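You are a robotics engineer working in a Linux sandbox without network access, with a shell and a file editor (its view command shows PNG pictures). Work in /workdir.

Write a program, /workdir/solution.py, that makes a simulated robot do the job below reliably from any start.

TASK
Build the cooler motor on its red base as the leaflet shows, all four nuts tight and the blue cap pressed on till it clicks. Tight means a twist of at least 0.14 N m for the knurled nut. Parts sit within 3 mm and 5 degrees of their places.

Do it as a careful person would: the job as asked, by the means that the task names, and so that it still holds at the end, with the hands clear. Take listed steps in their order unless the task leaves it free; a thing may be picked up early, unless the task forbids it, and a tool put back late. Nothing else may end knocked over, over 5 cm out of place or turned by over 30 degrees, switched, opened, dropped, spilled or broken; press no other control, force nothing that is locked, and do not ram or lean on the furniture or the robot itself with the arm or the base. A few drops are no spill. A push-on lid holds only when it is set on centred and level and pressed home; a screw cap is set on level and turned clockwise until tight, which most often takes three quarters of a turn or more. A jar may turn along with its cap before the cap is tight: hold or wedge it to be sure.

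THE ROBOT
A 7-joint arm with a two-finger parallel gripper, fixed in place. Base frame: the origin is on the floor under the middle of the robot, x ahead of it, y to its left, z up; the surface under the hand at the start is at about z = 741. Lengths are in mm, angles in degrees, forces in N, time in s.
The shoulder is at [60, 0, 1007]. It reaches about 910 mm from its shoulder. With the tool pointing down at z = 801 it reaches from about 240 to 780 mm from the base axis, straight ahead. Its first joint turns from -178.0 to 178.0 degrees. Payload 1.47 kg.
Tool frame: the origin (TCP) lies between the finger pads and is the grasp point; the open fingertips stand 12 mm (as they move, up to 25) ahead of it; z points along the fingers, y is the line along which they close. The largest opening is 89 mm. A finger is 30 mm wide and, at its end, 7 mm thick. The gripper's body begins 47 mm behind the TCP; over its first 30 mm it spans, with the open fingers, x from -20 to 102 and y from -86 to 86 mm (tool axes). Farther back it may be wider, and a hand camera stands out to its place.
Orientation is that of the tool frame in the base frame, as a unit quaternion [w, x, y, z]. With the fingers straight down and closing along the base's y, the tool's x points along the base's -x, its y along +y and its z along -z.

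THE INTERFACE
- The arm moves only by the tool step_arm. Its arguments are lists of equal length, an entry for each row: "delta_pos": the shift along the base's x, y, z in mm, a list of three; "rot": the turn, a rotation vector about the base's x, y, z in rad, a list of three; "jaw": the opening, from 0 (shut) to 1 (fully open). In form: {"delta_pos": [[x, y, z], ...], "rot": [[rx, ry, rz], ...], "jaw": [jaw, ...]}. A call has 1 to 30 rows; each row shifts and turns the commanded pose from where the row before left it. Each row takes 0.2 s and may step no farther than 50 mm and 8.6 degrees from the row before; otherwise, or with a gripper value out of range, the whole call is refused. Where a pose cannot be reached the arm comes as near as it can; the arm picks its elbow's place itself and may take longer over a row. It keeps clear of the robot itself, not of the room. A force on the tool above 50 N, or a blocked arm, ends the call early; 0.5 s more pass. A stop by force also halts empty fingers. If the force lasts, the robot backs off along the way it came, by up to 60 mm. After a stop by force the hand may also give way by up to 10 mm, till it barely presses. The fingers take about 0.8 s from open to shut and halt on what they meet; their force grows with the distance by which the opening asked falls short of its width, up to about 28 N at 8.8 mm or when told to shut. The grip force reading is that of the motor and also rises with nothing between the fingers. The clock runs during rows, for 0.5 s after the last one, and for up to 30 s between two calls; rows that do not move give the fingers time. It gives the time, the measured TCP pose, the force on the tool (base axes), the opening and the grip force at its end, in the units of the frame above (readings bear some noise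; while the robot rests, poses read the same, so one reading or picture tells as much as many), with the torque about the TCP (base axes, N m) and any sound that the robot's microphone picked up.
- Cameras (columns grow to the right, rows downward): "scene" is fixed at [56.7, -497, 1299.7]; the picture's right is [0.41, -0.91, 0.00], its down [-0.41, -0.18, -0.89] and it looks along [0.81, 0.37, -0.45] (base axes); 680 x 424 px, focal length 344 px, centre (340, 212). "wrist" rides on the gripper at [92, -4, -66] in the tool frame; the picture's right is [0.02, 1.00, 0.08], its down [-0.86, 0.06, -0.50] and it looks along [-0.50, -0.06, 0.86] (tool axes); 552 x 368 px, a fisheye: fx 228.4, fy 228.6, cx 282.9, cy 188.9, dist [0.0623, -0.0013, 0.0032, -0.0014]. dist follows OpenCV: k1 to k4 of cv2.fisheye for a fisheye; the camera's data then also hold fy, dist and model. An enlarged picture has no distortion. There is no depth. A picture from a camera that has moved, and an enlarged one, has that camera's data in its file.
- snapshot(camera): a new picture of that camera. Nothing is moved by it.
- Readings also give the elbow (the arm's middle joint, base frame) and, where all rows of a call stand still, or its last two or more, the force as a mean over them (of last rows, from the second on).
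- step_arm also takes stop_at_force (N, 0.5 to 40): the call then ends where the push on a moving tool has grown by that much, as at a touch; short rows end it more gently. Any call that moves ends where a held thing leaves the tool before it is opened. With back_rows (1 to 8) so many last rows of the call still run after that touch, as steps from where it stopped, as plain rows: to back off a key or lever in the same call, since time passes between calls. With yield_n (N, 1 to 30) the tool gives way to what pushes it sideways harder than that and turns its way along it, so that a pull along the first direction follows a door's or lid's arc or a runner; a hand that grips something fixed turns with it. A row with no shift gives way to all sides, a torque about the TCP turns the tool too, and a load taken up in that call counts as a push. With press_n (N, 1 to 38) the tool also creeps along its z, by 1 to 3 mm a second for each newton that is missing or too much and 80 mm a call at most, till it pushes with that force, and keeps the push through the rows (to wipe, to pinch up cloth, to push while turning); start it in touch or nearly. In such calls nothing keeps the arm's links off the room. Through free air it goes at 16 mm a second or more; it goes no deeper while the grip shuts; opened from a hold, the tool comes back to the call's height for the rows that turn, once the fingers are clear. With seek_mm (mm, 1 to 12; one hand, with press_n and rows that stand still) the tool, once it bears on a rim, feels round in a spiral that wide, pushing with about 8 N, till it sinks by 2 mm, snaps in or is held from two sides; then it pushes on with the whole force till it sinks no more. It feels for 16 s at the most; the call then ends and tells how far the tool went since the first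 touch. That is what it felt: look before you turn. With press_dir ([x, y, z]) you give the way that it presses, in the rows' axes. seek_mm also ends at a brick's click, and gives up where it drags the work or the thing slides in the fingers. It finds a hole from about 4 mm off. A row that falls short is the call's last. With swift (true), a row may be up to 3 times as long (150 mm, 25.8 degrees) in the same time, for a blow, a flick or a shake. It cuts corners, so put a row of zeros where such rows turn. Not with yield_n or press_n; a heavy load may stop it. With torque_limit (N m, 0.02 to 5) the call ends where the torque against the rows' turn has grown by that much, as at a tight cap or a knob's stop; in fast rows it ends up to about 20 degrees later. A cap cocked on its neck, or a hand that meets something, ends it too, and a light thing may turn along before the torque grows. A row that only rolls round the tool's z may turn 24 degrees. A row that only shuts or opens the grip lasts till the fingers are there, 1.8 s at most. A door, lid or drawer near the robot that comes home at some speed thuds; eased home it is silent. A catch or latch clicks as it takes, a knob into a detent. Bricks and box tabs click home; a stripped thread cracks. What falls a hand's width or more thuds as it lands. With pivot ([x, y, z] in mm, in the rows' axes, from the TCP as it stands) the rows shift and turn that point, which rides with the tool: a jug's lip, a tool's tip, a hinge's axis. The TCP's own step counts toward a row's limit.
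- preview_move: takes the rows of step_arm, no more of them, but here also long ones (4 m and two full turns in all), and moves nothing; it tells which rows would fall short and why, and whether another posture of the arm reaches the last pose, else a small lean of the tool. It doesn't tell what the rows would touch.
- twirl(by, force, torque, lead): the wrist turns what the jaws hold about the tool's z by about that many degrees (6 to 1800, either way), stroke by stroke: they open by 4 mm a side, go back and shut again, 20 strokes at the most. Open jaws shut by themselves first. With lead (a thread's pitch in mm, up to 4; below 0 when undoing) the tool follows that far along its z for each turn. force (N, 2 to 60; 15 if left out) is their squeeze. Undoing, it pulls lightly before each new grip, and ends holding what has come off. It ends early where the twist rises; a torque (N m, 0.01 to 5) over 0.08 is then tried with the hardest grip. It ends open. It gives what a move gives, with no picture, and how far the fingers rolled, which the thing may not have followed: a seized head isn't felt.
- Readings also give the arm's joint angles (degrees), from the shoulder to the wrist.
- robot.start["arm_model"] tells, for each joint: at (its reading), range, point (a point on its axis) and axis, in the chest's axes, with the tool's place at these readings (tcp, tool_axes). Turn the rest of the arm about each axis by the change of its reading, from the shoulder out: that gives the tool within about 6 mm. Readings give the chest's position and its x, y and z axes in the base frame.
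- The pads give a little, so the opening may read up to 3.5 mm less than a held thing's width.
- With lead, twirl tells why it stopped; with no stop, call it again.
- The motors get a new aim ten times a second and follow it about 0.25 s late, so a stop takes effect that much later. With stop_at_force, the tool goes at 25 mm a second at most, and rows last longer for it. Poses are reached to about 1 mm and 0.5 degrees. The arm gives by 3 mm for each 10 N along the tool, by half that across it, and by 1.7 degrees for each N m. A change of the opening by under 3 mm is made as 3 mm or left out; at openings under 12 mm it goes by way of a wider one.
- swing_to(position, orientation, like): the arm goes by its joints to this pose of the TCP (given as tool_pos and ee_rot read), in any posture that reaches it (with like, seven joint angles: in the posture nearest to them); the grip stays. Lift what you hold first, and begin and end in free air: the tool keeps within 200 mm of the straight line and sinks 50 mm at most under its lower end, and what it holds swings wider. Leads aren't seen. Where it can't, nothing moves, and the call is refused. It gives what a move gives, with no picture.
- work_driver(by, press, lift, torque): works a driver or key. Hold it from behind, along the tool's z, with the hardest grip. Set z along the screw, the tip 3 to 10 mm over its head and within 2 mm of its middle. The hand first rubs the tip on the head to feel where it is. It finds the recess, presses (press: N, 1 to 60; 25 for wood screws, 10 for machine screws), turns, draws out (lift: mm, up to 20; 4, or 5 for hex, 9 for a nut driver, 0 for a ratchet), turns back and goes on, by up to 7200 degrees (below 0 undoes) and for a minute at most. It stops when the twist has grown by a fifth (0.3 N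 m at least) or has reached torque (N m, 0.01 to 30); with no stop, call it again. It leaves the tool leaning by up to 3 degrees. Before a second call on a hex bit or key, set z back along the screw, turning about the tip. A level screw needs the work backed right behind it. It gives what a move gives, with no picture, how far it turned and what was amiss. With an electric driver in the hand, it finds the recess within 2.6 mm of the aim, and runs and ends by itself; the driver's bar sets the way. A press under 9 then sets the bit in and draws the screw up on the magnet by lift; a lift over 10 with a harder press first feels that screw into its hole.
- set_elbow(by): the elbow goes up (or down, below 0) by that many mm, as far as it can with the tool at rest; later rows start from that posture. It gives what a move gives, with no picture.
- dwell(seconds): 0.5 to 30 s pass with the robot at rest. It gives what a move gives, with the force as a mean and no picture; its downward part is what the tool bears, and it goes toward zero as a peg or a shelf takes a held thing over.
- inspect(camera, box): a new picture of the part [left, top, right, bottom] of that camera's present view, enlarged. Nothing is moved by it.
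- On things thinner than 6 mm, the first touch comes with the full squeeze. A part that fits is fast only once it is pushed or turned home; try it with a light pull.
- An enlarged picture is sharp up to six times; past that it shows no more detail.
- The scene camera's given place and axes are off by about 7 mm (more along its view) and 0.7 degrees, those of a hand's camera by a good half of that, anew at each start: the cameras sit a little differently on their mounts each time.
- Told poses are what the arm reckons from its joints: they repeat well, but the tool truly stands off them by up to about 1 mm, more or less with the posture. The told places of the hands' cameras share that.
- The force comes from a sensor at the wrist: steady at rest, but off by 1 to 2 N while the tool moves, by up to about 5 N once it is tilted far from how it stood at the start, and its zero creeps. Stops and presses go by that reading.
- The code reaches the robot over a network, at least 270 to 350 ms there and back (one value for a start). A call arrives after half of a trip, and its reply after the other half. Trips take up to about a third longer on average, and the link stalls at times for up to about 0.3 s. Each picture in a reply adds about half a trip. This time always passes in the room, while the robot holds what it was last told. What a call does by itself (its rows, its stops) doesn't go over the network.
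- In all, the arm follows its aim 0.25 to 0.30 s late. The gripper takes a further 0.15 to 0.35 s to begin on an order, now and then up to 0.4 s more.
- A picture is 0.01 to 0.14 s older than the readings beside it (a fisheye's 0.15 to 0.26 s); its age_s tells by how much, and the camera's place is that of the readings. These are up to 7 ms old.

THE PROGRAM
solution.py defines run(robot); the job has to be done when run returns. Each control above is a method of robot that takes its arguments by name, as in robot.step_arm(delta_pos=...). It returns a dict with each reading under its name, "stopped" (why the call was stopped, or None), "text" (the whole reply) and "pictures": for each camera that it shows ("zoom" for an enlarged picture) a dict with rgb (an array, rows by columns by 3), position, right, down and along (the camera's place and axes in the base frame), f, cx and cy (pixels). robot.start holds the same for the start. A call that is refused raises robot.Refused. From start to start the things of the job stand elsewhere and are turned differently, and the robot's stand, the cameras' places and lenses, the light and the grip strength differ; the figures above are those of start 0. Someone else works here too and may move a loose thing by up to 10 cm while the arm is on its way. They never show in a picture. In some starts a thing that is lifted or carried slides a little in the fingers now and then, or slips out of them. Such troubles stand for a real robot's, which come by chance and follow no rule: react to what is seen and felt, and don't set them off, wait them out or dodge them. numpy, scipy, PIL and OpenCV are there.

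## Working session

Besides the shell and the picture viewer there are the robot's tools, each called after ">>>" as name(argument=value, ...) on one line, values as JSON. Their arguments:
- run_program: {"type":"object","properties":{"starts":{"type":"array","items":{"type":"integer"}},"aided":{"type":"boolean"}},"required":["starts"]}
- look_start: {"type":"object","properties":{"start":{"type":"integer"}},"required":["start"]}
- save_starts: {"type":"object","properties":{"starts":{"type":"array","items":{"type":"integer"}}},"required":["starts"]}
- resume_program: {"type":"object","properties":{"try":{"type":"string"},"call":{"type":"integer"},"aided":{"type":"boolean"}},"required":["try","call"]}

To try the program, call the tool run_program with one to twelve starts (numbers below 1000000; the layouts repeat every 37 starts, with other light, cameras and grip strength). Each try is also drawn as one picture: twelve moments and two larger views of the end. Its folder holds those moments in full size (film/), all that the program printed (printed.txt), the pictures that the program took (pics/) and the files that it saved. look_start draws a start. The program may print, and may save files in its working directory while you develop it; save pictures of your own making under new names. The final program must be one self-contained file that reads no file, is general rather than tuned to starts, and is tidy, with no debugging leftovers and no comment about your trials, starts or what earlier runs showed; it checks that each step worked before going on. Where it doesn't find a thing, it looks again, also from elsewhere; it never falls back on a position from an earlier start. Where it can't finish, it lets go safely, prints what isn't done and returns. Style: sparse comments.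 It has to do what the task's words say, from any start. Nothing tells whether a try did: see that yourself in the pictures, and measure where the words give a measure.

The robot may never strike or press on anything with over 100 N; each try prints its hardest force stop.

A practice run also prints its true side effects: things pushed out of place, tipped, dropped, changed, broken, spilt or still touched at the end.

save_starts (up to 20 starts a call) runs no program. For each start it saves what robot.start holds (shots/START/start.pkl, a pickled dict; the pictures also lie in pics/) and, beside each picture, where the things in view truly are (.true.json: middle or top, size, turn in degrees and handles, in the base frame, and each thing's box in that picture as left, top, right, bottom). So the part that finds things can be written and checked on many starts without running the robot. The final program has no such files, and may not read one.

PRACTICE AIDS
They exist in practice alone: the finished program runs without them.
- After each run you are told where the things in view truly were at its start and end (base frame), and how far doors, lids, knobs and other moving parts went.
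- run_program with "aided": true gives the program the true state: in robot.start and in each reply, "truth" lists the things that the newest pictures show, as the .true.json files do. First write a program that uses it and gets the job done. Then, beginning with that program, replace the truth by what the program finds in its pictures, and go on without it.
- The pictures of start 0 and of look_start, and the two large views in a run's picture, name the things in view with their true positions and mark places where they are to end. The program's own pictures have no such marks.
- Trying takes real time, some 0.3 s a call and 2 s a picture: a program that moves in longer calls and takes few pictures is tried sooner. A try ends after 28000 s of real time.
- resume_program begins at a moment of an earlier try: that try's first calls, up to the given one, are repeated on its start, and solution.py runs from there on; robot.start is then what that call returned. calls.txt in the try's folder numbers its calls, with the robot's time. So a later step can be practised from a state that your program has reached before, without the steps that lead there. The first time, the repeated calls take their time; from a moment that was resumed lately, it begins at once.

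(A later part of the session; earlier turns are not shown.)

```bash
cd /workdir && cat src/d_arm.py src/f_room.py
```

```text
# ---------------------------------------------------------------- the arm

SHOULDER = np.array([60.0, 0.0, 1007.0])
FULL_OPEN = 88.7
GIVE = 0.7  # mm that the arm yields for each newton from below


def azimuth(p):
    return heading(p - SHOULDER)


def stretch(p, R):
    """How far the wrist is from the shoulder at this tool pose; the straight arm measures 649 mm."""
    d = p - 247 * R[:, 2] - SHOULDER
    axial = d @ R[:, 2]
    return float(np.hypot(axial, norm(d - axial * R[:, 2]) - 76))


def lean_and_yaw(pose):
    lean = aligning(-UP, pose.R[:, 2])
    outward = azimuth(pose.p)
    return rotvec(lean), outward + wrap(heading(lean.T @ pose.R[:, 0]) - outward)


def within_reach(pose):
    while stretch(pose.p, pose.R) > 639:
        pose = pose.shifted(-2 * along(azimuth(pose.p)))
    return pose


def path(start, goal, step, ease=True):
    """Poses along a straight line; the yaw never passes the wrist's end stop."""
    (lean0, yaw0), (lean1, yaw1) = lean_and_yaw(start), lean_and_yaw(goal)
    rows = max(norm(goal.p - start.p) / step, np.hypot(yaw1 - yaw0, np.degrees(norm(lean1 - lean0))) / 7, 0.01)
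    speeds = np.ones(int(np.ceil(rows)))
    if ease and rows * step > 8:
        speeds = np.r_[0.3, 0.7, np.ones(int(np.ceil(max(rows - 2, 0)))), 0.65, 0.3, 0.05]
    return [Pose(start.p + t * (goal.p - start.p),
                 from_rotvec(lean0 + t * (lean1 - lean0)) @ tool_axes(yaw0 + t * (yaw1 - yaw0)))
            for t in np.cumsum(speeds) / speeds.sum()]


def roll(start, yaw, p, rate=23.0):
    """Poses that turn the upright tool round its own axis to this yaw, while it goes to p."""
    by = yaw - lean_and_yaw(start)[1]
    return [Pose(start.p + t * (p - start.p), start.R @ turn(UP, -t * by))
            for t in np.linspace(0, 1, int(abs(by) / rate) + 2)[1:]]


def slanted(pose, slant):
    """The true pose of a tool that leans by slant (degrees, round its outward and sideways axes) more than it reads."""
    return Pose(pose.p, from_rotvec(turn(UP, azimuth(pose.p)) @ np.radians([*slant, 0])) @ pose.R)


def camera_pose(picture):
    axes = np.array([picture["right"], picture["down"], picture["along"]]).T
    return Pose(picture["position"], Rotation.from_matrix(axes).as_matrix())


class Arm:
    def __init__(self, robot):
        self.robot, self.slant, self.sounds = robot, (0, 0), ""
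        self.read(robot.start)
        self.aim, self.samples, self.zero = self.tool, 1, self.force
        self.jaw = min(1.0, self.width / FULL_OPEN)
        self.lens = robot.snapshot(camera="wrist")["pictures"]["wrist"]
        self.told_mount = self.mount = self.tool.inverse() @ camera_pose(self.lens)

    def call(self, control, **arguments):
        try:
            return getattr(self.robot, control)(**arguments)
        except self.robot.Refused as refusal:
            raise Trouble(f"{control} was refused: {refusal}") from None

    def read(self, reply):
        w, x, y, z = reply["ee_rot"]
        self.tool = slanted(Pose(reply["tool_pos"], Rotation.from_quat([x, y, z, w]).as_matrix()), self.slant)
        self.width = reply["grip_width"]
        self.force = np.array(reply["wrist_force"], float)
        self.twist = reply["torque"][2]
        self.sounds += str(reply.get("heard") or "")
        self.reply = reply
        return reply

    def lost_aim(self):
        self.aim, self.samples = self.tool, 0

    def rows(self, poses, touching=False, **options):
        """Runs through the poses; the aim is kept in step with where the arm lands on average."""
        for i in range(0, len(poses), 30):
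            chain = [self.aim] + poses[i:i + 30]
            reply = self.read(self.call(
                "step_arm",
                delta_pos=[(b.p - a.p).round(5).tolist() for a, b in zip(chain, chain[1:])],
                rot=[rotvec(b.R @ a.R.T).round(7).tolist() for a, b in zip(chain, chain[1:])],
                jaw=[self.jaw] * (len(chain) - 1), **options))
            self.aim = chain[-1]
            if reply["stopped"] and "stop_at_force" in options:
                nearest = min(chain, key=lambda pose: norm(pose.p - self.tool.p))
                self.aim, self.samples = Pose(at_height(nearest.p, self.tool.p[2]), nearest.R), min(self.samples, 1)
                break
            if reply["stopped"] or norm(self.tool.p - self.aim.p) > 20 + norm(self.force):
                self.lost_aim()
                break
            if not options and not touching and norm(chain[-1].p - chain[0].p) > 10:
                self.samples = min(self.samples + 1, 6)
                self.aim = Pose(self.aim.p + (self.tool.p - self.aim.p) / self.samples,
                                from_rotvec(rotvec(self.tool.R @ self.aim.R.T) / self.samples) @ self.aim.R)
        return reply["stopped"]

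    def follow(self, *goals, step=45, through=()):
        """Straight moves through free air, from one pose to the next; through are rows that come before them."""
        poses, carrying = [self.aim, *through], self.jaw == 0 and self.width > 2.5
        for goal in goals:
            poses += path(poses[-1], goal, min(step, 28) if carrying else step)
        stopped = self.rows(poses[1:] + poses[-1:])
        for _ in range(3):
            if not stopped and 1.5 < norm(self.tool.p - goal.p) < 25:
                self.lost_aim()
                stopped = self.rows(path(self.aim, goal, step) + [goal])
        if stopped and "left the tool" in stopped:
            log("SLIP", carrying, self.tool.p, goal.p)
            if carrying:
                raise Lost("the part slipped out of the fingers")
            self.follow(*goals, step=step)
        elif stopped:
            raise Trouble(f"the arm was {stopped}")
        elif norm(self.tool.p - goal.p) > 5 or norm(rotvec(self.tool.R @ goal.R.T)) > 0.06:
            self.lost_aim()
            raise Short("the arm does not reach its goal")
        self.zero = self.force

    def go(self, p, R=None, step=45):
        self.follow(Pose(p, self.aim.R if R is None else R), step=step)

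    def lift(self, by, step=20):
        self.follow(within_reach(self.aim.shifted(by * UP)), step=step)

    def feel(self, p, force, step=3.0):
        """A slow move that ends at a touch; tells whether it did."""
        return bool(self.rows(path(self.aim, Pose(p, self.aim.R), step, ease=False), stop_at_force=force))

    def push(self, force, floor):
        """Bears down until the tool is at floor or pushes this hard, then eases off; gives the height reached.

        Under load the arm also yields outwards, so the aim is led inwards to keep the side force near zero.
        """
        reach = self.aim.p - SHOULDER
        lead, stuck = along(heading(reach)) * (reach[2] - 50) / norm(reach[:2]), 0.7
        for _ in range(40):
            load, height = self.force - self.zero, self.tool.p[2]
            if load[2] > force - 1 or height < floor + 0.3:
                break
            step = float(np.clip(GIVE * (force - load[2]), 1.2, 6 if load[2] > 8 else 4))
            if self.rows([self.aim.shifted(0.3 * at_height(load, 0) + step * (stuck * lead - UP))] * 2):
                break
            stuck = float(np.clip(1 - (height - self.tool.p[2]) / step, 0.2, 1))
            log("   push", self.force - self.zero, self.tool.p, self.aim.p - self.tool.p)
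        reached = self.tool.p
        self.rows(path(self.aim, Pose(reached, self.aim.R), 10, ease=False), touching=True)
        return reached[2]

    def grip(self, width):
        self.jaw = float(np.clip(width / FULL_OPEN, 0, 1))
        self.rows([self.aim])
        return self.width

    def weigh(self):
        self.read(self.call("dwell", seconds=0.5))
        return self.force

    def unwind(self, p, R):
        """Goes by the joints into the plain posture, with the elbow up."""
        outward = azimuth(p)
        x, y, z, w = Rotation.from_matrix(R).as_quat().tolist()
        like = [outward, 20, 0, 90, 0, 70, outward - lean_and_yaw(Pose(p, R))[1]]
        self.read(self.call("swing_to", position=np.asarray(p, float).tolist(), orientation=[w, x, y, z], like=like))
        self.aim, self.samples = slanted(Pose(p, R), self.slant), 3
        if self.reply["stopped"] or norm(self.tool.p - p) > 3:
            self.lost_aim()

    def look(self, point, radius):
        """An enlarged picture of a ball round the point."""
        lens = self.lens
        centre = (self.tool @ self.mount).inverse()(point)
        side = aligning(UP, unit(centre))
        q = centre + radius * np.array([along(a) for a in range(0, 360, 30)]) @ side.T
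        theta = np.arctan2(np.hypot(q[:, 0], q[:, 1]), q[:, 2])
        bent = theta * (1 + sum(k * theta ** (2 * i + 2) for i, k in enumerate(lens["dist"])))
        uv = unit(q[:, :2]) * bent[:, None] * (lens["f"], lens["fy"]) + (lens["cx"], lens["cy"])
        size = np.array(lens["rgb"].shape[1::-1])
        low = np.clip(uv.min(0), 0, size - 24)
        high = np.clip(uv.max(0), low + 24, size)
        reply = self.call("inspect", camera="wrist", box=[int(round(v)) for v in (*low, *high)])
        picture = reply["pictures"]["zoom"]
        tool = slanted(camera_pose(picture) @ self.told_mount.inverse(), self.slant)
        return View(picture, tool, self.mount, self.width)


# ---------------------------------------------------------------- room for the hand

def box_points(low, high, step):
    axes = [np.linspace(a, b, int(np.ceil((b - a) / step)) + 1) for a, b in zip(low, high)]
    points = np.stack(np.meshgrid(*axes), -1).reshape(-1, 3)
    return points[((points == low) | (points == high)).any(1)]


@lru_cache(maxsize=64)
def hand_points(width):
    body = [((-21, -52, -85), (28, 52, -47)), ((-38, -50, -155), (38, 50, -85)), ((-58, -18, -123), (-33, 18, -84))]
    return np.vstack([box_points(low, high, 8) for low, high in hand_boxes(width)]
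                     + [box_points(np.array(low, float), np.array(high, float), 13) for low, high in body])


def hand_balls(tool, width, mount):
    """The hand, its camera and the forearm as rows of centre and radius."""
    hand = tool(hand_points(round(width)))
    housing = mount([0, 0, -13])
    balls = [(*tool(housing), 20), (*tool([0, 0, -175]), 48)]
    balls += [(*tool(housing + t * (np.array([35, 0, -125]) - housing)), 11) for t in (0.35, 0.6, 0.85)]
    flange = tool([0, 0, -247])
    inward = SHOULDER - flange
    wrist = flange + 76 * unit(inward - (inward @ tool.R[:, 2]) * tool.R[:, 2])
    balls += [(*flange, 55), (*wrist, 62), (*tool([0, 0, -210]), 46)]
    balls += [(*(wrist + k * unit(SHOULDER - wrist)), 58) for k in (60, 120, 180)]
    return np.vstack([np.c_[hand, np.zeros(len(hand))], balls])


def lowest_corner(tool, width):
    return tool([[x, 0, finger_tip(width)] for x in (-15, 15)])[:, 2].min()


def side_gaps(balls, columns):
    """From each ball's centre to each column that stands on the table (rows of x, y, radius and top)."""
    return np.hypot(balls[:, :1] - columns[:, 0], balls[:, 1:2] - columns[:, 1]) - columns[:, 2]


def clearance(balls, columns):
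    columns = columns[columns[:, 3] > (balls[:, 2] - balls[:, 3]).min() - 40]
    if not len(columns):
        return 40.0
    side, over = side_gaps(balls, columns), balls[:, 2:3] - columns[:, 3]
    gap = np.where((side > 0) & (over > 0), np.hypot(side, over), np.maximum(side, over))
    return float(min(40.0, (gap - balls[:, 3:]).min()))


def columns_of(kind, pose):
    part = PARTS[kind]
    if 20 < pose.tilt < 160:
        radii = [(z, 7 if kind == "rotor" and not 12 < z < 45 else part.radius)
                 for z in np.linspace(0, part.height, int(part.height / 8) + 2)]
        return [(*pose([0, 0, z])[:2], r * pose.s, pose([0, 0, z])[2] + r * pose.s) for z, r in radii]
    local = {
        "board": [(x, y, 12, 10) for x in np.linspace(-36, 36, 5) for y in np.linspace(-76, 76, 10)]
                 + [(x, y, 3, 20) for x in (-23.5, 23.5) for y in (-63, -21, 21, 63)],
        "rotor": [(0, 0, 22.5, 41), (0, 0, 7, 128)],
        "fan": [(0, 0, 50, 10.5), (0, 0, 15, 21)],
        "stator": [(0, 0, 41, 41)] + [(x * 0.75, y * 0.75, 20, 29) for x, y in CORNERS],
        "bracket": [(0, 0, 21, 14)] + [(x * k, y * k, 9, 6) for x, y in CORNERS for k in (0.65, 1)],
    }.get(kind, [(0, 0, part.radius, part.height)])
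    return [(*pose([x, y, z])[:2], r * pose.s, pose([x, y, z])[2]) for x, y, r, z in local]


def motor_columns(base, done):
    """What stands on the base's plate after these steps."""
    local = [(0, 0, 20, SEAT_TOP)] + [(x, y, 3.5, STUD_TOP) for x, y in CORNERS]
    local += [(x, y, r, top) for x, y in CORNERS for name, r, top in
              (("lower spacer", 7, 40), ("stator", 12, 57), ("upper spacer", 7, 84), ("bracket", 10, 101)) if name in done]
    local += [(0, 0, r, top) for name, r, top in
              (("stator", 44, 69), ("rotor", 10, 149), ("bracket", 36, 99), ("fan", 51, 137)) if name in done]
    return [(*base([x, y, z])[:2], r * base.s, base([x, y, z])[2]) for x, y, r, z in local]


def leaflet_columns(ends):
    """The card leans back by about 30 degrees from its foot."""
    if ends is None:
        return []
    back = np.cross(unit(ends[1] - ends[0]), UP)
    return [(*(foot + (d + 12) * back)[:2], 16, foot[2] + 1.8 * d + 25)
            for foot in np.linspace(*ends, 22) for d in range(0, 160, 15)]
```

```bash
cd /workdir && sed -n 1,430p src/g_job.py
```

```text
# ---------------------------------------------------------------- the bench: what stands where

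class Thing:
    """A loose thing; for the one in the hand, pose is in the tool frame and seen is how the camera saw it there."""

    def __init__(self, kind, pose):
        self.kind, self.pose = kind, pose
        self.width = self.shape = self.seen = None


# Places of the hand over the table, and the patches that it looks at from each.
SURVEY = [((470, 0), [(520, 0)]), ((470, -280), [(520, -220), (520, -420)]), ((680, -260), [(790, -220), (790, -420)]),
          ((690, 0), [(790, 0), (650, 0)]), ((680, 260), [(790, 220), (790, 420)]), ((470, 280), [(520, 220), (520, 420)])]
MARGINS = [((520, 440), [(760, 620), (520, 630)]), ((380, 300), [(350, 450), (370, 220)]), ((380, 0), [(370, 0)]),
           ((380, -300), [(370, -220), (350, -450)]), ((520, -440), [(520, -630), (760, -620)])]

# Tool poses round the base for calibrating the camera: outward, sideways, up, spin, lean.
CALIBRATION = [(-60, 60, 240, 0, 0), (-30, 0, 210, 80, 0), (-90, 0, 240, 160, 0), (-20, 0, 290, 60, 20),
               (-20, -70, 210, 0, 22), (-30, 20, 200, -80, 0), (-20, -40, 210, -160, 0), (-75, 0, 185, 0, 0)]
SEEN = 0.3
AHEAD = 4.0  # The hand's body fits between the studs with the motor's axis this far on the camera's side of the TCP.


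class Bench:
    def __init__(self, robot):
        self.arm = Arm(robot)
        self.table, self.scale, self.surveys = 741.0, 1.0, 0
        self.base = self.leaflet = self.load = None
        self.things, self.done, self.refuted = [], [], []

    def height(self, level):
        return self.table + level * self.scale

    def level(self, p):
        return (p[2] - self.table) / self.scale

    def axis(self, k, level=0.0):
        """A point on stud k, or on the motor's axis if k is None."""
        return self.base([*((0, 0) if k is None else CORNERS[k]), level])

    def loose(self, kind):
        return [thing for thing in self.things if thing.kind == kind]

    def missing(self, kind):
        used = sum(STEPS[name].kind == kind for name in self.done) + (self.load is not None and self.load.kind == kind)
        return PARTS[kind].count - len(self.loose(kind)) - used

    def columns(self, *ignored):
        plate = [(0, 0, 60)] + [(x, y, 28) for x, y in CORNERS] + [(1.4 * x, 1.4 * y, 15) for x, y in CORNERS]
        rows = [(*self.base([x, y, 0])[:2], r * self.scale, self.height(PLATE_TOP)) for x, y, r in plate]
        rows += leaflet_columns(self.leaflet) + motor_columns(self.base, self.done)
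        for thing in self.things:
            if thing not in ignored:
                rows += columns_of(thing.kind, thing.pose)
        return np.array(rows)

    def overhead(self, pose, height=200):
        """The pose, raised until the hand and its load pass over everything."""
        hang = 0 if self.load is None else max(0.0, -(pose.R @ self.load.pose.p)[2] - 25)
        return within_reach(Pose(at_height(pose.p, max(pose.p[2], self.table + height + hang)), pose.R))

    def straighten(self):
        """Returns the arm to its plain posture if it has wandered from it."""
        arm = self.arm
        joints = arm.reply["joint angles"]
        if abs(joints[2]) > 15 or abs(joints[4]) > 100 or arm.samples < 2:
            with contextlib.suppress(Trouble):
                arm.unwind(arm.aim.p, arm.aim.R)

    def rise(self):
        """Goes well above everything and into the plain posture."""
        with contextlib.suppress(Short):
            self.arm.follow(self.overhead(self.arm.aim, 270))
        self.straighten()

    def travel(self, goal):
        arm = self.arm
        start, end = self.overhead(arm.aim), self.overhead(goal)
        way = [start]
        if norm(end.p - start.p) > 150:
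            for pose in (start, end):
                excess = norm((pose.p - SHOULDER)[:2]) - 690
                if excess > 25:
                    way.append(pose.shifted(-excess * along(azimuth(pose.p))))
        try:
            arm.follow(*way, end)
        except Short:
            self.rise()
            arm.unwind(self.overhead(end, 270).p, end.R)
            arm.follow(end)
        self.straighten()
        if end.p[2] > goal.p[2] + 1:
            aside = norm((end.p - goal.p)[:2]) > 1 and end.p[2] > goal.p[2] + 50
            arm.follow(*([goal.shifted(50 * UP)] if aside else []), goal)

    def lowest(self, pose, columns):
        """The lowest height of the TCP there at which the hand and its load pass over everything."""
        part = PARTS[self.load.kind]
        load = (pose @ self.load.pose)(np.vstack([ring(part.radius, z * part.height, ANY, n=12)[:, :3] for z in (0, 0.35, 1)]))
        balls = np.vstack([hand_balls(pose, self.arm.width, self.arm.mount), np.c_[load, np.zeros(len(load))]])
        floor = np.where(side_gaps(balls, columns) < balls[:, 3:] + 16, columns[:, 3] + 12, 0).max(1, initial=self.table + 25)
        return pose.p[2] + (floor + balls[:, 3] - balls[:, 2]).max()

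    def carry(self, *goals):
        """Takes the load to the last goal by way of the others, low enough for a slip to do little harm."""
        arm, columns = self.arm, self.columns()
        poses = [arm.aim]
        for goal in goals:
            poses += path(poses[-1], Pose(at_height(goal.p, arm.aim.p[2]), goal.R), 25)
        need = ndimage.maximum_filter1d(np.array([self.lowest(pose, columns) for pose in poses]), 3)
        need[[0, -1]] = np.maximum(need[[0, -1]], (arm.aim.p[2], goal.p[2]))
        rows = np.arange(len(poses))
        heights = (ndimage.grey_closing(need, 7) - 22 * np.abs(rows[:, None] - rows)).max(1)
        way = [within_reach(Pose(at_height(pose.p, z), pose.R)) for pose, z in zip(poses, heights)]
        log("carry", (heights[::2] - self.table).round().astype(int))
        try:
            arm.follow(goal, through=path(arm.aim, way[0], 20) + way[1:])
        except Short:
            self.rise()
            self.travel(goal)

    def viewpoint(self, point, R):
        """The tool's pose at which the camera looks down on the point."""
        return self.overhead(Pose(point - at_height(R @ self.arm.mount.p, 0) * 0.85, R))

    def survey(self, places=SURVEY):
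        """Pictures of the table, taken from somewhat different places each time."""
        arm, views, R = self.arm, [], tool_axes(0, 25)
        shift = along(140 * self.surveys) * (20, 45, 0) * (self.surveys > 0)
        self.surveys += 1
        with contextlib.suppress(Short):
            arm.follow(self.overhead(arm.aim, 280))
        if self.load is None:
            arm.grip(FULL_OPEN)
        for i, (place, targets) in enumerate(places):
            (arm.go if i else arm.unwind)(at_height(place, self.table + 320) + shift, R)
            views += [arm.look(at_height(target, self.table) + shift / 2, 165) for target in targets]
        keep("survey", views)
        return views

    def outline(self, close):
        """The shape by which the motor is known as it now stands, from afar or from close by."""
        if "fan" in self.done:
            level = STEPS["fan"].home
            return Shape([ring(49.9, level + 2.5, BRIGHT, n=64)] + close * [ring(14.3, level + 20.7, BRIGHT, n=24)])
        if not close and not self.done:
            return SHAPES["plate"]
        return Shape([PLATE_EDGES] + close * [STUD_TIPS], solids=("stator" in self.done) * [(0, 0, 46, 39, 57)])

    def find_base(self, views, sizes):
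        poses = [upright((0, 0, self.table), yaw, s) for yaw in range(0, 90, 6) for s in sizes]
        shape, found = self.outline(False), []
        for view in views:
            for _, pose in scan(view, shape, poses, 2.5, 2):
                pose = fit([view], shape, pose, [3, 3, 0, 0, 0, 5, np.ptp(sizes)], reach=5)
                if pose.share > 0.6 and pose.score > SEEN and ("fan" in self.done or colour_fits(view, "plate", pose)):
                    found.append(pose)
        if not found:
            raise Trouble("the red base is not in view")
        return max(found, key=lambda pose: pose.score)

    def locate_base(self):
        shape, view = self.outline(True), self.arm.look(self.base([0, 0, 70]), 80)
        for reach, turns in ((3, [0]), (10, sorted(range(-44, 45, 2), key=abs))):
            _, found = search(view, shape, [self.base.spun(a) for a in turns], reach)
            found = fit([view], shape, found, [3, 3, 0, 0, 0, 3, 0], reach=1.5)
            note("base", view, shape, found, self.base)
            if found.score > 0.45:
                self.base = found
                return True
        return False

    def hover(self, R):
        """Puts the camera over the motor and takes the base's pose afresh."""
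        for again in (False, True):
            if again:
                found = self.find_base(self.survey(), [self.scale])
                self.base = upright(found.p, self.base.yaw + wrap(found.yaw - self.base.yaw, 90), self.scale)
            goal = self.viewpoint(self.base.p, R)
            if self.load is None:
                self.travel(goal)
            else:
                self.carry(goal.shifted(0.75 * (goal.p - self.base.p)), goal)
                self.straighten()
            if self.locate_base():
                return
        raise Trouble("the base is not where it was")

    def floor_at(self, p):
        """The height at which a loose part would rest there."""
        local = self.base.inverse()(p)[:2]
        if np.abs(local).max() < 60:
            return self.height(SEAT_TOP if norm(local) < 20 else PLATE_TOP)
        for board in self.loose("board"):
            if np.all(np.abs(board.pose.inverse()(p)[:2]) < (46, 86)):
                return self.height(BOARD_TOP)
        return self.table

    def failures(self, kind, pose):
        """The yaws at which taking such a part from there has failed."""
        middle = pose([0, 0, PARTS[kind].height / 2])
        return [yaw for other, place, yaw in self.refuted if other == kind and norm(place - middle) < 6]

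    def credit(self, kind, pose, view):
        """How likely it is that a match in this view is a loose part, given the things that are known."""
        middle = pose(shape_of(kind, pose).middle)
        others = [other for other in self.things if other.kind != "board" and {kind, other.kind} != {"rotor", "stand"}]
        core = {"board": 0, "bracket": 21, "stator": 41}
        for other in others:
            gap = norm((middle - other.pose([0, 0, min(30, PARTS[other.kind].height / 2)]))[:2])
            if gap < 0.8 * sum(core.get(k, PARTS[k].radius) for k in (kind, other.kind)):
                return 0.0
        rise = (view.camera.p - middle) / (view.camera.p - middle)[2]
        sight = np.array([(*(middle + z * rise), 0) for z in np.arange(self.table - middle[2], 150, 5)])
        fixed = np.array(leaflet_columns(self.leaflet) + motor_columns(self.base, self.done))
        if clearance(sight[sight[:, 2] > middle[2]], fixed) < 0:
            return 0.0
        known = np.array([*fixed] + [column for other in others for column in columns_of(other.kind, other.pose)])
        doubts = len(self.failures(kind, pose)) + (clearance(sight, known) < 0)
        return 0.75 ** doubts

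    def find(self, kind, views, poses, floor):
        part, shape = PARTS[kind], shape_of(kind, poses[0])
        step = float(np.clip(part.radius / 25, 0.8 if poses[0].tilt < 45 else 1.1, 2.5))
        found = [(score, pose, view) for view in views for score, pose in scan(view, shape, poses, step, part.count + 8)
                 if kind == "board" or abs(self.floor_at(pose(shape.middle)) - floor) < 2]
        fitted = []
        for _, pose, view in sorted(found, key=lambda f: -f[0]):
            if len(fitted) < 4 * part.count + 8 and self.credit(kind, pose, view):
                pose = fit([view], shape, search(view, shape, [pose], 3)[1], [3, 3, 0, 0, 0, 5, 0],
                           reach=min(3, 0.4 + part.radius / 25))
                fitted.append((pose.score * min(1, pose.share / 0.8) * colour_fits(view, kind, pose), pose, view))
        fitted = [(score * self.credit(kind, pose, view), pose, view) for score, pose, view in fitted]
        debug(kind, floor, fitted)
        enough = 0.47 if poses[0].tilt > 45 else {"rotor": 0.36, "nut": 0.52, "spacer": 0.52, "bearing": 0.52}.get(kind, 0.45)
        for score, pose, view in sorted(fitted, key=lambda f: -f[0]):
            if score > enough and self.missing(kind) > 0 and self.credit(kind, pose, view):
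                self.things.append(Thing(kind, pose))

    def find_parts(self, views):
        """Adds the parts that are not accounted for: standing ones first, then lying ones."""
        floors = [self.height(level) for level in (0, BOARD_TOP, PLATE_TOP)]
        special = {"board": floors[:1], "stand": floors[:1], "rotor": [self.table + 1.1],
                   "spacer": [floors[1], floors[0], floors[2]], "bearing": floors + [self.height(SEAT_TOP)] * (not self.done)}
        for kind, part in PARTS.items():
            for floor in special.get(kind, floors):
                if self.missing(kind) > 0:
                    self.find(kind, views, [upright((0, 0, floor), yaw, self.scale)
                                            for yaw in range(0, part.period or 1, 5)], floor)
        for kind, lying in LYING.items():
            for floor in floors:
                if self.missing(kind) > 0:
                    turns = {"rotor": range(0, 360, 4), "cap": range(0, 360, 15)}.get(kind, range(0, 180, 10))
                    self.find(kind, views, [Pose((0, 0, floor + lying.height * self.scale),
                                                 turn(UP, a) @ turn((0, 1, 0), lying.tilt), self.scale) for a in turns], floor)
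        log("things", [(t.kind, *t.pose.p[:2].round().astype(int).tolist(), round(t.pose.score, 2)) + (round(t.pose.tilt),) * (t.pose.tilt > 5) for t in self.things], {k: self.missing(k) for k in PARTS if self.missing(k)})

    def look_again(self, wanted):
        views = self.survey()
        self.things = []
        self.find_parts(views)
        if not self.loose(wanted):
            self.find_parts(self.survey(MARGINS))
        if not self.loose(wanted):
            self.refuted = []

    def square_axes(self):
        """The upright tool, turned so that it fits between the studs."""
        outward = azimuth(self.base.p)
        return tool_axes(outward + wrap(self.base.yaw - outward, 90))

    def touch_seat(self):
        """The table's height, from a light touch on the rim of the bearing seat; None if that is not what was touched."""
        arm, width = self.arm, 28 * self.scale
        arm.jaw = width / FULL_OPEN
        self.hover(self.square_axes())
        rim = self.axis(None, SEAT_TOP) - self.square_axes() @ (AHEAD, 0, finger_tip(width))
        self.travel(Pose(rim + 7 * UP, self.square_axes()))
        touched = arm.feel(rim - 7 * UP, 4, 1.5)
        error = arm.push(4, rim[2] - 8) - rim[2] if touched else None
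        arm.follow(self.overhead(arm.aim))
        log("touch error", error)
        return self.table + error if touched and abs(error) < 3 else None

    def prepare(self):
        """Finds the base, calibrates the camera on it and finds the parts."""
        arm = self.arm
        arm.mount, arm.slant = arm.told_mount, (0, 0)
        tiles = self.survey()
        base = self.find_base(tiles, (0.96, 1, 1.04))
        outward, views, mounts = azimuth(base.p), [], []
        for out, side, up, spin, lean in CALIBRATION:
            p = base.p + out * along(outward) + side * along(outward + 90) + up * UP
            R = tool_axes(outward, lean) @ turn(UP, -spin)
            while stretch(p, R) > 625:
                p -= 5 * along(outward)
            arm.unwind(p, R)
            arm.weigh()
            views.append(arm.look(base([0, 0, 50]), 95))
            mounts.append(arm.tool.inverse() @ views[-1].tool @ arm.told_mount)
        told = Pose(np.mean([m.p for m in mounts], axis=0), Rotation.from_matrix([m.R for m in mounts]).mean().as_matrix())
        for view in views + tiles:
            view.tool = view.tool @ arm.told_mount @ told.inverse()
        arm.told_mount = told
        keep("calibration", views)
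        arm.mount, arm.slant, self.base = calibrate(views, told, base)
        self.table, self.scale = self.base.p[2], self.base.s
        arm.mount, arm.slant, self.base = calibrate(views, told, self.base, self.touch_seat())
        self.table, self.scale = self.base.p[2], self.base.s
        tiles = [view.corrected(arm.mount, arm.slant) for view in tiles]
        self.leaflet = find_leaflet(tiles, self.table)
        log("leaflet", None if self.leaflet is None else self.leaflet[:, :2].round().tolist())
        self.find_parts(tiles)


# ---------------------------------------------------------------- taking and setting down loose parts

# offset: where along the tool's x the part is held; purpose: to "fit" it, to "move" it or to "right" it.
Grasp = namedtuple("Grasp", "yaw lean offset width purpose")


def opening(width):
    return min(FULL_OPEN, width + 8.5)


class Handling(Bench):
    def holding(self):
        return self.load is not None and -3.5 < self.arm.width - self.load.width < 2.5

    def grasp_pose(self, thing, grasp):
        kind, part, R = thing.kind, PARTS[thing.kind], tool_axes(grasp.yaw, grasp.lean)
        if thing.pose.tilt > 45:
            floor = thing.pose.p[2] - LYING[kind].height * self.scale
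            spot = thing.pose([0, 0, LYING[kind].corner if grasp.purpose == "right" else part.height / 2])
            spot = at_height(spot, floor + (4 if kind == "rotor" else 1.3))
        else:
            spot = thing.pose([0, 0, 1.5 if grasp.lean and kind in ("bearing", "nut", "cap", "sleeve") else part.grip])
        slope = np.sin(np.radians(grasp.lean))
        return Pose(spot + (15 * abs(slope) + grasp.offset * slope) * UP - R @ [grasp.offset, 0, finger_tip(grasp.width)], R)

    def righting(self, thing):
        """The grasps by which a lying part can be stood up: its top has to point at the robot, from not too near."""
        part, reach = PARTS[thing.kind], at_height(thing.pose.p - SHOULDER, 0)
        if thing.kind not in ("rotor", "cap") and thing.pose.R[:, 2] @ reach > 0:
            thing.pose = thing.pose.spun(180, (0, 0, part.height / 2))
        grasp = Grasp(heading(-thing.pose.R[:, 2]), 55, -15, part.width * self.scale, "right")
        tool = self.grasp_pose(thing, grasp)
        return [grasp] * bool(abs(wrap(grasp.yaw - azimuth(tool.p))) < 50 and norm((tool.p - SHOULDER)[:2]) > 560)

    def grasp_choices(self, thing):
        """Groups of grasps, the most wanted group first."""
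        kind, part, outward = thing.kind, PARTS[thing.kind], azimuth(thing.pose.p)
        width = part.width * self.scale

        def group(yaws, lean, offsets, width=width, purpose="move", spin=150):
            return [Grasp(yaw, lean, offset, width, purpose)
                    for yaw in yaws if abs(wrap(yaw - outward)) <= spin for offset in offsets]

        if thing.pose.tilt > 45:
            yield self.righting(thing)
            sides = heading(thing.pose.R[:, 2]) + np.array([0, 180])
            ends, length = [] if kind == "rotor" else sides + 90, part.height * self.scale
            yield group(sides, 0, [0])
            yield group(sides, 0, [-9, 9]) + group(ends, 0, [0, -11, 11], length)
            yield group(sides, 0, [-length / 2 - 8, length / 2 + 8] * (kind != "rotor"))
            for lean in (15, 30, 45, -15, -30):
                offsets, spin = [-15 * np.sign(lean)], 60 if lean > 30 else 150
                yield group(sides, lean, offsets, spin=spin) + group(ends, lean, offsets, length, spin=spin)
            return
        any_yaw = outward + np.arange(-150, 151, 10)
        square = thing.pose.yaw + np.arange(0, 360, 90 if kind == "stator" else 45)
        yield group(square if part.period else any_yaw, 0, [AHEAD * (kind in ("bearing", "stator"))], purpose="fit")
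        yield group([] if part.period else any_yaw, 0, [-11, 11])
        for lean, spin in [(lean, 55) for lean in (12, 20, 28, 35, 41, 47, 53)] + [(lean, 150) for lean in (15, -15, 28, -28)]:
            yield group(square if kind == "stator" else any_yaw, lean, [-np.clip(lean, -12.5, 12.5)], spin=spin)

    def room_for(self, tool, width, columns):
        """The gap round the open hand at this pose; far below zero if the arm can't lift anything from there."""
        if max(stretch(tool.p, tool.R), stretch(tool.p + 75 * UP, tool.R)) > 638:
            return -100.0
        return clearance(hand_balls(tool, opening(width), self.arm.mount), columns)

    def plan_grasp(self, thing):
        """Ways to take the thing, as (merit, thing, grasp)."""
        columns, top = self.columns(thing), thing.pose([0, 0, PARTS[thing.kind].height])
        for margin in (2.5, -1):
            for group in self.grasp_choices(thing):
                plans = []
                for grasp in group:
                    tool = self.grasp_pose(thing, grasp)
                    gap = self.room_for(tool, grasp.width, columns[columns[:, 3] > lowest_corner(tool, grasp.width) - 0.5])
                    if gap > margin:
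                        sight = np.linspace(top, tool(self.arm.mount.p), 16)[2:]
                        view = clearance(np.c_[sight, np.full(len(sight), 6)], columns)
                        cost = abs(wrap(grasp.yaw - azimuth(tool.p))) / 40 + abs(grasp.lean) + 15 * (grasp.purpose != "fit")
                        cost += sum(12 - abs(wrap(grasp.yaw - yaw, 180)) / 9 for yaw in self.failures(thing.kind, thing.pose))
                        plans.append((min(gap, 12) + 0.5 * min(view, 2) - cost - thing.pose.tilt, thing, grasp))
                if plans:
                    return plans
        return []

    def spot(self, thing, reach):
        """Takes a close look at a loose part and corrects its pose; gives the tool's pose at that moment."""
        part, pose, shape = PARTS[thing.kind], thing.pose, shape_of(thing.kind, thing.pose)
        view = self.arm.look(pose([0, 0, part.height * 0.55]), max(part.radius, part.height * 0.5) + 4 + reach)
        turns = np.arange(-6, 7, 3) if (part.period or pose.tilt > 45) and reach > 3 else [0]
        _, found = search(view, shape, [pose.spun(a, shape.middle) for a in turns], reach)
        found = fit([view], shape, found, [3, 3, 0, 0, 0, 5, 0], reach=0.5 + part.radius / 40)
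        note("spot " + thing.kind, view, shape, found, pose)
        if found.score < SEEN:
            raise Lost(f"the {thing.kind} is not where it was")
        thing.pose = found
        return view.tool

    def in_hand(self, held, reach=1.0, tilts=(0,)):
        """The held part's pose in the tool frame, as the camera sees it."""
        part, tool = PARTS[self.load.kind], self.arm.tool
        view = self.arm.look((tool @ held)([0, 0, part.height * 0.55]), max(part.radius, part.height * 0.55) + 8 + reach)
        shape, grip = self.load.shape, held.inverse()([0, 0, 20])
        guesses = [view.tool @ held.spun(a, grip, (0, 1, 0)).shifted(d * UP)
                   for a in tilts for d in np.arange(0, reach, 2)]
        _, found = search(view, shape, guesses, reach)
        found = fit([view], shape, found, [reach, 1, reach, 0.2, reach, 1 if part.period else 0, 0], view.tool.R)
        note("hand " + self.load.kind, view, shape, found, view.tool @ held)
        seen = view.tool.inverse() @ found
        seen.score = found.score
        return seen
```

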